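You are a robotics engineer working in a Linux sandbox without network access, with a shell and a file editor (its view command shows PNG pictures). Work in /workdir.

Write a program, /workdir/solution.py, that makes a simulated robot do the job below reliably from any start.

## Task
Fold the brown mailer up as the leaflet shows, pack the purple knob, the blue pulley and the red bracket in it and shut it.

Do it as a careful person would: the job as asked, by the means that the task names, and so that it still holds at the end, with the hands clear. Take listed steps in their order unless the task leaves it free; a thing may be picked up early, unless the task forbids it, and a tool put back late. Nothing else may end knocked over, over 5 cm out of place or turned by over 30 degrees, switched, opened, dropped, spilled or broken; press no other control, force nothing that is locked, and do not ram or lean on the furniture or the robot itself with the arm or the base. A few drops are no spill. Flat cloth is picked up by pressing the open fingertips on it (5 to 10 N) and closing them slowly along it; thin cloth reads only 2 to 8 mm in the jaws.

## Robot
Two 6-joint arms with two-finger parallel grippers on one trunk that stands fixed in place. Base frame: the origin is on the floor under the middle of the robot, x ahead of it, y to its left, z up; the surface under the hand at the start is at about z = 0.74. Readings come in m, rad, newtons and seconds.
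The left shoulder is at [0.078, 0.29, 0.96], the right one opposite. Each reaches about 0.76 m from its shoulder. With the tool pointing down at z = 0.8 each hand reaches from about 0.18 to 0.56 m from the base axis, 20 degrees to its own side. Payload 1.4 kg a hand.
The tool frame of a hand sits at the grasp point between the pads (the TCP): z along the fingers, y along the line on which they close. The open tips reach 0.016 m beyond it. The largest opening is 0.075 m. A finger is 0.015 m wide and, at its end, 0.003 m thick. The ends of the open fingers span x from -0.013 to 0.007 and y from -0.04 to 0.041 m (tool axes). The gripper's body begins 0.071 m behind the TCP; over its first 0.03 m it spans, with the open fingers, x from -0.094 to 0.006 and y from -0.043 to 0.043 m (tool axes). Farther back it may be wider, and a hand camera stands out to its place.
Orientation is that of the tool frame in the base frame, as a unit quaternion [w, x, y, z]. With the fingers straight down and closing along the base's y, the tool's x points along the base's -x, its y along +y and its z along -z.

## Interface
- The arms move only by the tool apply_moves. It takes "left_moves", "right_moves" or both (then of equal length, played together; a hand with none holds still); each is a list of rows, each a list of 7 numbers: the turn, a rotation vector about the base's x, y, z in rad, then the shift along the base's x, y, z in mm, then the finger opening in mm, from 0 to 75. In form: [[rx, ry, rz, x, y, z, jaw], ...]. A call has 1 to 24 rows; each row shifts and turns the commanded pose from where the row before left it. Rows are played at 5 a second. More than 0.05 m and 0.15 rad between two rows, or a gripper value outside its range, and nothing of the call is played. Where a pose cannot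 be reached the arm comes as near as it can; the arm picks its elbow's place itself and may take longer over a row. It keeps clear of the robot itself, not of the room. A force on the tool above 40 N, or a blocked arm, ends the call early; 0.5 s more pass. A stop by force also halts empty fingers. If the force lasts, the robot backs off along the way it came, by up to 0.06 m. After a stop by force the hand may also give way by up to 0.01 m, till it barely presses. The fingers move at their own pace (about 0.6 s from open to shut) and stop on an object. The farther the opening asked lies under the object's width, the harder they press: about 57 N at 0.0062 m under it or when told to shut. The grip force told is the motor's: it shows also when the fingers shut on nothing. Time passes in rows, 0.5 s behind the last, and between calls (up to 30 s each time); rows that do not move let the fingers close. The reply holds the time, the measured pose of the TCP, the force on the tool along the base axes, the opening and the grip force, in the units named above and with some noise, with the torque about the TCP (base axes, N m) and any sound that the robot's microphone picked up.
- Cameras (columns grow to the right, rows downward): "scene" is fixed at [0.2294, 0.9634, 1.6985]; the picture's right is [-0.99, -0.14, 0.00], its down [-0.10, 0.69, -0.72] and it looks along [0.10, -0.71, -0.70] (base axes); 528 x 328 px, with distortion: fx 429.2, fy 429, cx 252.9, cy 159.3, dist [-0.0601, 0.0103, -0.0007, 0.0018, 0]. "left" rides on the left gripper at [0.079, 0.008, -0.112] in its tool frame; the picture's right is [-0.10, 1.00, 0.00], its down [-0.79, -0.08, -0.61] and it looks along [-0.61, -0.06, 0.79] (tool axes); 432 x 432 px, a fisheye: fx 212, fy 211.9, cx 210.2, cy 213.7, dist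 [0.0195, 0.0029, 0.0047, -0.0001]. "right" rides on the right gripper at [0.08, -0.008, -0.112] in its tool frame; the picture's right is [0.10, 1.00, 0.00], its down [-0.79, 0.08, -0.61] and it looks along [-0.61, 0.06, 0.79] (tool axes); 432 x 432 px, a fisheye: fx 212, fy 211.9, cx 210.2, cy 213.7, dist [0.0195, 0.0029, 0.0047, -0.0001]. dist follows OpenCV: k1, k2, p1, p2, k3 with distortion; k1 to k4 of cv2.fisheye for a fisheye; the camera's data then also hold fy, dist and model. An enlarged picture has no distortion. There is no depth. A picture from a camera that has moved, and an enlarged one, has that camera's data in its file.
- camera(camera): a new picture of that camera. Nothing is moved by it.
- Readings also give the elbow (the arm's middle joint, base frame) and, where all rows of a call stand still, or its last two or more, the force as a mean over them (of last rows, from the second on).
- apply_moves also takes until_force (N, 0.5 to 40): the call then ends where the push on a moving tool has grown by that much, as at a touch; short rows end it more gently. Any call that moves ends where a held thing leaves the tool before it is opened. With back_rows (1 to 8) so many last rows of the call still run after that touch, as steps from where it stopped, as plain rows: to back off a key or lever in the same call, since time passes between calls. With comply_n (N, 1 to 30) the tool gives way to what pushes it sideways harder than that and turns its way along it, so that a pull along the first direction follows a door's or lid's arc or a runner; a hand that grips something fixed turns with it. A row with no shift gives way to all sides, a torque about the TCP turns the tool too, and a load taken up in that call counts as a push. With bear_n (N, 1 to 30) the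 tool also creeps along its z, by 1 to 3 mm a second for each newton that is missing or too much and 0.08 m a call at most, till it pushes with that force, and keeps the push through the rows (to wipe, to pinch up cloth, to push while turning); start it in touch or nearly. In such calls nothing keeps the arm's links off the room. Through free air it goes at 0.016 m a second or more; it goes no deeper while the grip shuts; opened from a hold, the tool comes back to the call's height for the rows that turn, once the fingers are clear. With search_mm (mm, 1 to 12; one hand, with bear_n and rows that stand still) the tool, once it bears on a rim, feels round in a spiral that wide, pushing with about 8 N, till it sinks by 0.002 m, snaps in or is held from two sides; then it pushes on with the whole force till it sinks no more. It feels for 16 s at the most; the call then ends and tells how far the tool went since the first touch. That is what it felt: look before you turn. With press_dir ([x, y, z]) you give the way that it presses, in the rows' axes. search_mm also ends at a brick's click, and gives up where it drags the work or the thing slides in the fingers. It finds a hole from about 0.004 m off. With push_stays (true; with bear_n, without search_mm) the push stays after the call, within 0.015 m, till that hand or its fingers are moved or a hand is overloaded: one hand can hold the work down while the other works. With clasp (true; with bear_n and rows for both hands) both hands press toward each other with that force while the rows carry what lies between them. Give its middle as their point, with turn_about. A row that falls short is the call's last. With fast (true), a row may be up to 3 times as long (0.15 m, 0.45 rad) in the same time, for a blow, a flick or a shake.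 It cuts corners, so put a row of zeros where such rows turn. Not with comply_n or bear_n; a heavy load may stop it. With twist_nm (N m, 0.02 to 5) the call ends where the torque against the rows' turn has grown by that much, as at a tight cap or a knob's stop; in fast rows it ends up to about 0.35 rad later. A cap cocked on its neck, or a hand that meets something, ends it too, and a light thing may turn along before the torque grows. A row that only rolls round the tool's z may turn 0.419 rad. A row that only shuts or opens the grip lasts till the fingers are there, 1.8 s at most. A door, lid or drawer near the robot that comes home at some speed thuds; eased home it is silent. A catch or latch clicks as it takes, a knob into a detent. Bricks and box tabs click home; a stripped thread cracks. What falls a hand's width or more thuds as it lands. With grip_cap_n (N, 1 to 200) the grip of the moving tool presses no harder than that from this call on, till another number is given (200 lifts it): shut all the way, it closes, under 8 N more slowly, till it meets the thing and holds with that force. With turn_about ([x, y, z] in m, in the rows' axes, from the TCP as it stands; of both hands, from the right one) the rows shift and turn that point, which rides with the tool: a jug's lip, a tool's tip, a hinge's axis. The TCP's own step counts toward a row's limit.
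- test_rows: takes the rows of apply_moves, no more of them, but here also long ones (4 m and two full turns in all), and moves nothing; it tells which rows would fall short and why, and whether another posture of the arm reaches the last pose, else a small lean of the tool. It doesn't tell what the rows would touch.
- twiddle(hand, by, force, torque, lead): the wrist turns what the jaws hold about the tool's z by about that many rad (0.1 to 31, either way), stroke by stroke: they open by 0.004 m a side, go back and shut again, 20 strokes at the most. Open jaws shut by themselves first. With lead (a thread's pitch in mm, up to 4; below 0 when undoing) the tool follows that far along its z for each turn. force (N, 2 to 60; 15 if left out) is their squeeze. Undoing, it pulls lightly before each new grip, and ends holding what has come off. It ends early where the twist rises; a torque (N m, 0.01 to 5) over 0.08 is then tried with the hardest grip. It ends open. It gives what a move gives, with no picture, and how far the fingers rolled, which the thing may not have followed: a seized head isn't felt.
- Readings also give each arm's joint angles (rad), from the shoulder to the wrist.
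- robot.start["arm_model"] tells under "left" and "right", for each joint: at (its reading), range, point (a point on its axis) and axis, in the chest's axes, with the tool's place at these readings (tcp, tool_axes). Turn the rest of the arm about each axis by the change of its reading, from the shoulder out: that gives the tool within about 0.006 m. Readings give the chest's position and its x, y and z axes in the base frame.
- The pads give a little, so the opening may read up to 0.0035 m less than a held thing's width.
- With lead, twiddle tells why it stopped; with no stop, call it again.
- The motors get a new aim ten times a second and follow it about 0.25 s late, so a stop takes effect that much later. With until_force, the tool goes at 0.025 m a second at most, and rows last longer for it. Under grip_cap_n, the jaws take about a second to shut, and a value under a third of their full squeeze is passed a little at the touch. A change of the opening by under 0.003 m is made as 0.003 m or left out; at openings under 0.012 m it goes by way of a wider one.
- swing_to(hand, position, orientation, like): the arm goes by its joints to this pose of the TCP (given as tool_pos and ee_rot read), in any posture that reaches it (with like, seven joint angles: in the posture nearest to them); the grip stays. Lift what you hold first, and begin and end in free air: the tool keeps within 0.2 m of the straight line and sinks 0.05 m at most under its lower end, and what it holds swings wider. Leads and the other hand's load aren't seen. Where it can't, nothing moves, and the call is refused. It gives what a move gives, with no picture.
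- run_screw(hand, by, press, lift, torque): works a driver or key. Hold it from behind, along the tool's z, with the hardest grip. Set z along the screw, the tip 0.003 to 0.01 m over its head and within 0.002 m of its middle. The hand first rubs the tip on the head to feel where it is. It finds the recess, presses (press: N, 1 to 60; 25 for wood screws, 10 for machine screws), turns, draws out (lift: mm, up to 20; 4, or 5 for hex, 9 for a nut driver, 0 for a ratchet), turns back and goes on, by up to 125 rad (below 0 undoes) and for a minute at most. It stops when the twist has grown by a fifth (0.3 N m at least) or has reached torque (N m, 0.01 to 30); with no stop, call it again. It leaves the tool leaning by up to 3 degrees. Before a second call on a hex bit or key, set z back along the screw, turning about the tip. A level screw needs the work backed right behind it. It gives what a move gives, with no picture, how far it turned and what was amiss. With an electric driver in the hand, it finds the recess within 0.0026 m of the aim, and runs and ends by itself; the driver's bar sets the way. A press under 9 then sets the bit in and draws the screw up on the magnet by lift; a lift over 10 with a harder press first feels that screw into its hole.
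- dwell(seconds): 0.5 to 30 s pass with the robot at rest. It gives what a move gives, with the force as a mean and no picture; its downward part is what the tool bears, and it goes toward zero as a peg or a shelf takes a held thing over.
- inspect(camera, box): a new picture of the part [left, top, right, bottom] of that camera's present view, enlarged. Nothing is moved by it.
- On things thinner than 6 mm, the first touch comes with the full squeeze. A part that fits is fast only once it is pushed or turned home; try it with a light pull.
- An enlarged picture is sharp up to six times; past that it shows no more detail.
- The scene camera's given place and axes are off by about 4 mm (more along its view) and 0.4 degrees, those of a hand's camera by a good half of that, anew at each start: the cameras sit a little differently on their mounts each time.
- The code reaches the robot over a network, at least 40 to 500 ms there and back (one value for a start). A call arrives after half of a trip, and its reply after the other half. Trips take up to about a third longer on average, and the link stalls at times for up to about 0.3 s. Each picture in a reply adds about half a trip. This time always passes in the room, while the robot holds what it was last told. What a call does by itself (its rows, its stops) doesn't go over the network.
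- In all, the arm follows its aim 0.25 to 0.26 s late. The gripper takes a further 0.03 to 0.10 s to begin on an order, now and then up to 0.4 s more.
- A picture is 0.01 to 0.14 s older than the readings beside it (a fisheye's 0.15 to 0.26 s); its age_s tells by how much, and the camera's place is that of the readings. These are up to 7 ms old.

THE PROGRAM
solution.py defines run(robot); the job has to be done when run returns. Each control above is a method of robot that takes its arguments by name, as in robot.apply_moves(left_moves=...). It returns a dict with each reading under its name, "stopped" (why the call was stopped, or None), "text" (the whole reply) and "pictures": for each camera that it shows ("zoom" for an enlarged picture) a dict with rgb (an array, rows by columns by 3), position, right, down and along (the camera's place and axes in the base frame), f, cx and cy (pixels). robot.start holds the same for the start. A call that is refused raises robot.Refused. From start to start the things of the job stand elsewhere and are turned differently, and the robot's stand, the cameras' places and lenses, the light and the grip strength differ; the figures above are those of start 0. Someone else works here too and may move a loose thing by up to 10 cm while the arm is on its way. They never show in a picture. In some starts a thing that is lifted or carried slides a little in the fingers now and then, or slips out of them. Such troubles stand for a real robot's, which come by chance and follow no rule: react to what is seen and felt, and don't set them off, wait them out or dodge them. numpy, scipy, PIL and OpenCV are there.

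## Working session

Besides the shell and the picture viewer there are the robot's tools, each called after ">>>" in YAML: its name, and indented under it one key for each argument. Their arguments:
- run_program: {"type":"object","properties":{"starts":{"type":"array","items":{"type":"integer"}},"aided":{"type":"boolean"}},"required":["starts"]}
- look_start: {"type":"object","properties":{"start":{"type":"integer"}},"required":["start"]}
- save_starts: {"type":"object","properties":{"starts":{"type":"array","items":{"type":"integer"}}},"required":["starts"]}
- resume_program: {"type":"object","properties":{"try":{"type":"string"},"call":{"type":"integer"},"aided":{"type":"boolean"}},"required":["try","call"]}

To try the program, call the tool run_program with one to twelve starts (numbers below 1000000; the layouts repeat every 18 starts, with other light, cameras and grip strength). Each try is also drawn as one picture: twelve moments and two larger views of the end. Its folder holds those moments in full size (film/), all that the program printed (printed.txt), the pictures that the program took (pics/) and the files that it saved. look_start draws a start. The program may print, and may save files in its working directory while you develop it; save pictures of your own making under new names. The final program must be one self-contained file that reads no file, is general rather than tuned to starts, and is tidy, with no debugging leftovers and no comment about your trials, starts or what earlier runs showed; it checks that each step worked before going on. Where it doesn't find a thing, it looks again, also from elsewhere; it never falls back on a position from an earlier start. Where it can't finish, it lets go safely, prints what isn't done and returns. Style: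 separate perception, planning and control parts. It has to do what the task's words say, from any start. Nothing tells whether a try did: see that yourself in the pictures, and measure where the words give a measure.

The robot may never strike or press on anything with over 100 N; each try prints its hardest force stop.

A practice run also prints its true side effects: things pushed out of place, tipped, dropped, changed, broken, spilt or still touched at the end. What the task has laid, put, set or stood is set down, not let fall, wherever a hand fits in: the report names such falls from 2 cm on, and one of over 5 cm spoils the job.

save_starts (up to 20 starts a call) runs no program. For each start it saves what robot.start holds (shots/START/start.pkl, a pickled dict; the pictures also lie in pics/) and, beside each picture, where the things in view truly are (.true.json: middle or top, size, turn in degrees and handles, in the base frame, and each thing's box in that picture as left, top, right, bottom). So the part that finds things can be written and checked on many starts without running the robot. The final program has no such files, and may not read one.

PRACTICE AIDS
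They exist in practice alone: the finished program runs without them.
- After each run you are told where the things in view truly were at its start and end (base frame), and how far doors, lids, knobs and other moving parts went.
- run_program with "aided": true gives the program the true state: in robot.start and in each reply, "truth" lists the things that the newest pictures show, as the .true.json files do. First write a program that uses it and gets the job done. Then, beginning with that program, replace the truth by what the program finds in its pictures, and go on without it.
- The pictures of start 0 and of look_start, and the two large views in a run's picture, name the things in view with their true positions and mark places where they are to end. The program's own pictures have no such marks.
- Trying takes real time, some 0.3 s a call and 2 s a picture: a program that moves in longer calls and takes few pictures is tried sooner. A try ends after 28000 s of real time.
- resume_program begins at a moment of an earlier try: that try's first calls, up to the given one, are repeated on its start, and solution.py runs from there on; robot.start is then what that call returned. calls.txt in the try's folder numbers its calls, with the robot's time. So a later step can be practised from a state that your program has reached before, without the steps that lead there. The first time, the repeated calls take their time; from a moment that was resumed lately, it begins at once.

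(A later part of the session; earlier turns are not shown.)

View /workdir/view/a.png

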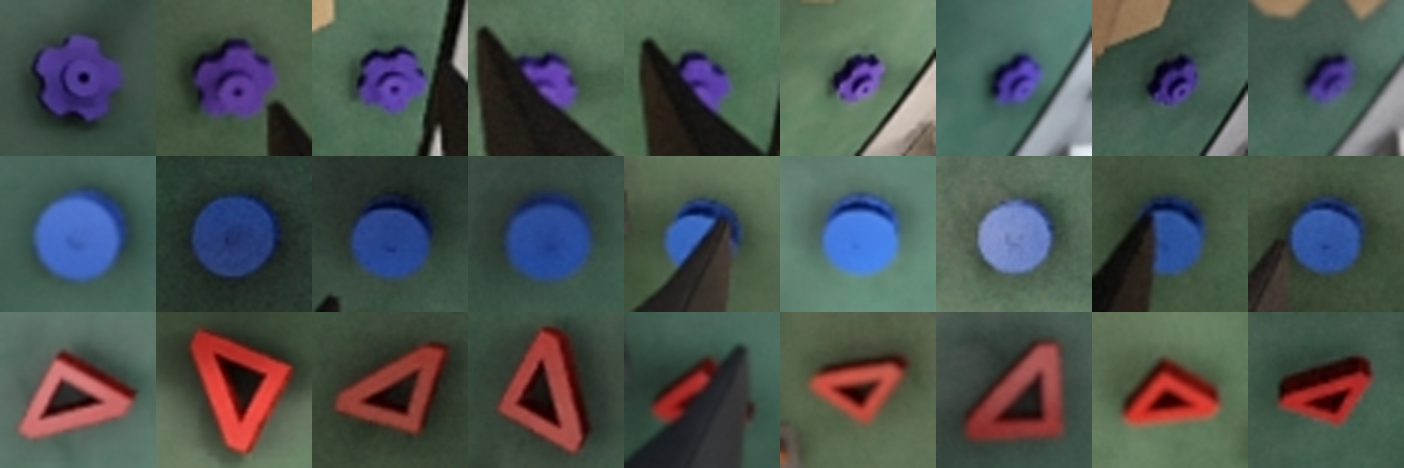

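```bash
cd /workdir; cut -c1-170 runs/052_start13/log.txt | grep -v '  > \(tilt\|under\|down\)' | head -32; cut -c1-170 runs/053_start13/log.txt; cut -c1-150 runs/043_start13/log.txt | head -24
```

```text
[172 t278] fork l:e(-5,5,-4) F(-1,1,1) topL=83 innerL=97 box(-0,0,0) 
[173 t279] grab l:e(-4,3,-3) F(-1,-0,-1) w8.7  box(0,1,0) 
[177 t285] f0 r:e(-1,-1,-4) F(1,-1,2)  box(-1,0,0) 
[179 t290] fover r:e(-3,-4,-4) F(2,-0,0) fearR=156 box(-1,0,0) 
[181 t292] foff r:e(4,-1,-0) F(0,1,-2) fearR=86 back=89 box(-1,0,0) 
[183 t297] b0 r:e(-0,-1,-6) F(5,-2,-1) back=86 box(-1,0,-1) 
[185 t303] bover r:e(4,-1,0) F(-1,-0,0) back=88 bearR=158 box(-2,0,-1) 
[187 t305] boff r:e(4,-2,-1) F(-1,1,-1) bearR=86 box(-2,0,-1) 
[187 t305]   > ears front=87.1 back=87.9 lid=0.6 bearR=86.5 fearR=85.8 outerR=0.0 topR=0.0 innerR=0.0 []
[188 t309] tilt r:e(7,-3,12) F(-2,-2,9) l:e(-1,1,0) F(1,-1,1) w8.7  box(-1,2,-1) tilt7
[189 t311] under r:e(0,1,-2) F(2,-1,-2)  box(-1,2,-1) tilt7
[191 t313] down r:e(-0,0,-7) F(2,-2,-3) l:e(-4,2,-3) F(-3,2,9) w8.7 outerR=17 topR=8 innerR=7 box(1,3,0) tilt1
[193 t316] up r:e(-1,-1,-3) F(3,-1,-0) bearR=89 fearR=89 outerR=82 box(1,3,0) 
[193 t316]   > up front=87.2 back=88.1 lid=0.6 bearR=88.8 fearR=88.7 outerR=82.0 topR=7.0 innerR=6.1 []
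[195 t319] t90 r:e(0,-1,-8) F(-3,-1,2) outerR=90 topR=89 innerR=11 box(1,3,0) 
[195 t319]   > t90 front=87.2 back=88.1 lid=0.6 bearR=89.8 fearR=89.8 outerR=90.3 topR=89.2 innerR=11.3 []
[197 t321] i32 r:e(2,-4,-2) F(-2,-0,3) outerR=88 topR=99 innerR=30 box(1,3,0) 
[197 t321]   > i32 front=87.2 back=88.2 lid=0.6 bearR=89.4 fearR=89.4 outerR=88.2 topR=98.6 innerR=29.9 []
[199 t323] i62 r:e(5,2,3) F(-1,-1,2) innerR=53 box(1,3,0) 
[199 t323]   > i62 front=87.2 back=88.3 lid=0.5 bearR=89.4 fearR=89.4 outerR=88.7 topR=98.2 innerR=52.6 []
[201 t325] !! stopped in row 4 (right hand): the held thing left the tool; the commanded pose is now the measured one {'stopped in row 4 (right hand)': 'the held thing le
[201 t325] i76 r:e(0,0,0) F(-0,0,0) topR=89 innerR=75 box(1,4,0) 
[201 t325]   > i76 front=87.2 back=88.2 lid=0.4 bearR=89.5 fearR=89.4 outerR=88.9 topR=88.7 innerR=75.3 []
[202 t328] shut r:e(5,7,8) F(-0,-1,6) r(2,-1,0) w14.6 outerR=90 topR=74 innerR=97 box(1,4,0) 
[202 t328]   > shut front=87.2 back=87.9 lid=0.7 bearR=89.8 fearR=89.8 outerR=90.3 topR=73.5 innerR=97.2 []
[203 t330] open r:e(6,5,7) F(-1,-0,2) outerR=88 topR=78 innerR=84 box(1,4,0) 
[203 t330]   > open front=87.2 back=88.0 lid=0.8 bearR=89.4 fearR=89.4 outerR=88.5 topR=78.4 innerR=84.3 []
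[204 t334] pre r:e(0,-0,-1) F(-2,-1,-0) bearR=86 fearR=86 outerR=51 topR=55 innerR=50 box(-1,2,0) 
[204 t334]   > pre front=87.2 back=88.1 lid=0.6 bearR=86.5 fearR=85.8 outerR=50.7 topR=54.6 innerR=49.6 []
[206 t337] press r:e(-2,-2,-2) F(-4,-1,19) outerR=48 topR=60 innerR=60 box(-1,2,0) 
[206 t337]   > press front=87.2 back=88.2 lid=0.6 bearR=86.7 fearR=87.4 outerR=47.5 topR=60.3 innerR=60.5 []
[207 t339] off r:e(-1,-2,-1) F(-1,-1,-3) topR=55 innerR=50 box(-1,2,0) 
[201 t326] low r:e(7,1,0) F(-0,0,8) innerR=58 box(1,3,0) 
[201 t326]   > low front=87.2 back=88.1 lid=0.7 bearR=89.5 fearR=89.4 outerR=88.9 topR=98.1 innerR=57.5 []
[201 t326]    in [-17.1  67.7   5.3] out [-17.2 101.8   4.8] 0.0
[203 t328] shut r:e(7,4,-1) F(2,2,-1) w8.4 outerR=90 topR=71 innerR=109 box(-0,4,0) 
[203 t328]   > shut front=87.2 back=87.6 lid=0.4 bearR=89.6 fearR=89.6 outerR=89.9 topR=71.1 innerR=109.1 []
[203 t328]    in [-16.5  92.1   5.8] out [-16.4 100.5   5.7] 55.1
[205 t330] shut r:e(7,4,-1) F(2,2,0) w8.4  box(-0,4,0) 
[205 t330]   > shut front=87.2 back=87.6 lid=0.4 bearR=89.6 fearR=89.6 outerR=89.9 topR=71.1 innerR=109.0 []
[205 t330]    in [-16.5  92.1   5.8] out [-16.4 100.5   5.7] 55.0
[207 t332] open r:e(4,-3,-2) F(-1,-0,-1) topR=77 innerR=102 box(-0,5,0) 
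[207 t332]   > open front=87.2 back=87.5 lid=0.5 bearR=89.5 fearR=89.5 outerR=89.6 topR=77.1 innerR=102.0 []
[207 t332]    in [-24.7  88.5  69.5] out [-24.7 118.   69.4] 0.1
[209 t336] pre r:e(3,-1,-3) F(-2,-1,-0)  box(-0,5,0) 
[209 t336]   > pre front=87.2 back=87.5 lid=0.5 bearR=89.5 fearR=89.5 outerR=89.6 topR=77.9 innerR=101.3 []
[209 t336]    in [ -7.3 100.4  78.2] out [ -7.3 100.4  78.2] 42.7
[211 t340] !!  {'heard': 'click, click'}
[211 t340] press r:e(-0,-2,-1) F(-3,-1,20) front=89 topR=83 innerR=96 box(-0,5,0) 
[211 t340]   > press front=88.6 back=88.7 lid=0.1 bearR=89.6 fearR=89.6 outerR=89.9 topR=82.8 innerR=96.4 ['heard: click, click']
[211 t340]    in [ -5.5 101.3  60.8] out [ -5.5 101.3  60.8] 42.3
[213 t342] off r:e(2,-1,-2) F(-3,-2,-1)  box(-0,5,0) 
[213 t342]   > off front=88.7 back=88.4 lid=0.7 bearR=89.5 fearR=89.5 outerR=89.5 topR=82.8 innerR=96.4 []
[213 t342]    in [ -8.2 100.1  83.9] out [ -8.2 100.1  83.9] 42.1
[48 t72] 138 l:e(-3,-3,3) F(1,-0,5) w2.2 r:e(-3,1,-1) F(-7,-1,-0) lid=-2 wingL=0 back=135 box(-2,-1,0) 
[50 t75] land r:e(8,-1,-3) F(2,1,2) r(-0,-2,0)  box(-2,-1,0) 
[52 t77] crease r:e(29,-2,-6) F(5,1,3) r(-0,-7,-0) l:e(1,-4,11) F(-0,3,9) r(-0,-2,-1) w2.2 back=139 lid=6 bearL=-5 wingL=-5 bearR=-5 box(-3,-1,0) 
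[53 t87] held  back=141 lid=3 bearL=-11 bearR=-11 box(-4,-1,0) 
[55 t90] off r:e(-0,-2,0) F(-3,0,-1) l:e(-2,-5,4) F(-1,-0,5) w2.2 lid=-2 bearL=-7 wingL=0 bearR=-7 back=138 box(-5,-5,-1) 
[56 t93] 90 l:e(-0,-2,2) F(-5,-1,1) w2.2 r:e(2,1,0) F(0,-1,-0) back=88 lid=0 bearL=-1 wingL=3 box(-5,1,-2) 
[56 t93] refit 182.5 3.9 [-1. -1.  2.]
[57 t96] tilt l:e(0,3,-6) F(4,1,1) w2.2 back=69 wingL=0 box(9,24,24) tilt10
[57 t96] air 7.835857023791781 [[  0.993  -0.117   0.013  12.129]
 [  0.118   0.987  -0.106   1.154]
 [ -0.001   0.107   0.994 103.974]
 [  0.      0.      0.      1.   ]]
[58 t100] pre r:e(-3,2,-6) F(1,1,3)  box(0,-1,0) tilt10
[60 t102] fork r:e(1,-1,-2) F(-3,1,1)  box(0,-1,0) tilt10
[62 t105] pinch r:e(4,0,6) F(0,1,-0) w2.5 front=7 wingL=-2 back=82 box(9,-3,1) tilt31
[62 t105] front grip [-94.1  52.8   0.7] [0.9 1.2 0.2]
[63 t110] down l:e(-0,-1,0) F(3,0,2) w2.2 r:e(2,2,1) F(0,-1,3) w2.5 front=90 back=79 wingL=3 bearR=-1 box(-15,-29,-24) 
[65 t111] press r:e(2,1,0) F(-2,-1,9) w2.5  box(0,2,0) 
[67 t113] free l:e(1,1,2) F(-5,-2,0)  box(0,2,0) 
[67 t113] front grip [-94.1  52.8   2.3] [-0.1  0.3 -0.1]
[69 t115] placed r:e(1,1,0) F(-2,0,11) w2.5  box(0,2,0) 
[72 t116] front grip [-94.   53.3   2.2] [-0.6  0.3  0.1]
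[74 t122] f0 l:e(-2,2,-2) F(-1,2,2) front=85 box(-0,-0,0) 
[76 t125] f100 l:e(-5,1,-2) F(0,1,1) fearL=98 box(3,-2,-2) 
```

```bash
cd /workdir; wc -l dev/*.py; ls runs | tail -20
```

```text
     8 dev/armov.py
    22 dev/body.py
    19 dev/cal1.py
    21 dev/cal2.py
   202 dev/ctl.py
     5 dev/dry.py
    85 dev/fast.py
   141 dev/geo.py
    16 dev/grip.py
     7 dev/mont.py
    18 dev/montage.py
   173 dev/mv.py
    21 dev/o_ear.py
    31 dev/o_lid.py
    12 dev/o_lid2.py
    28 dev/opt.py
    18 dev/ov.py
    10 dev/plot.py
    46 dev/pnp.py
    20 dev/rect0.py
    31 dev/st2.py
    73 dev/st3.py
    67 dev/st4.py
    97 dev/st5.py
   144 dev/st6.py
   173 dev/steps.py
    13 dev/topv.py
    25 dev/tri.py
  1526 total
041_start13
042_start13
043_start13
044_start13
045_start13
046_start13
047_start13
048_start13
049_start13
050_start13
051_start13
052_start13
053_start13
054_start13
055_start13
056_start13
057_start13
058_start13
059_start13
060_start13
```

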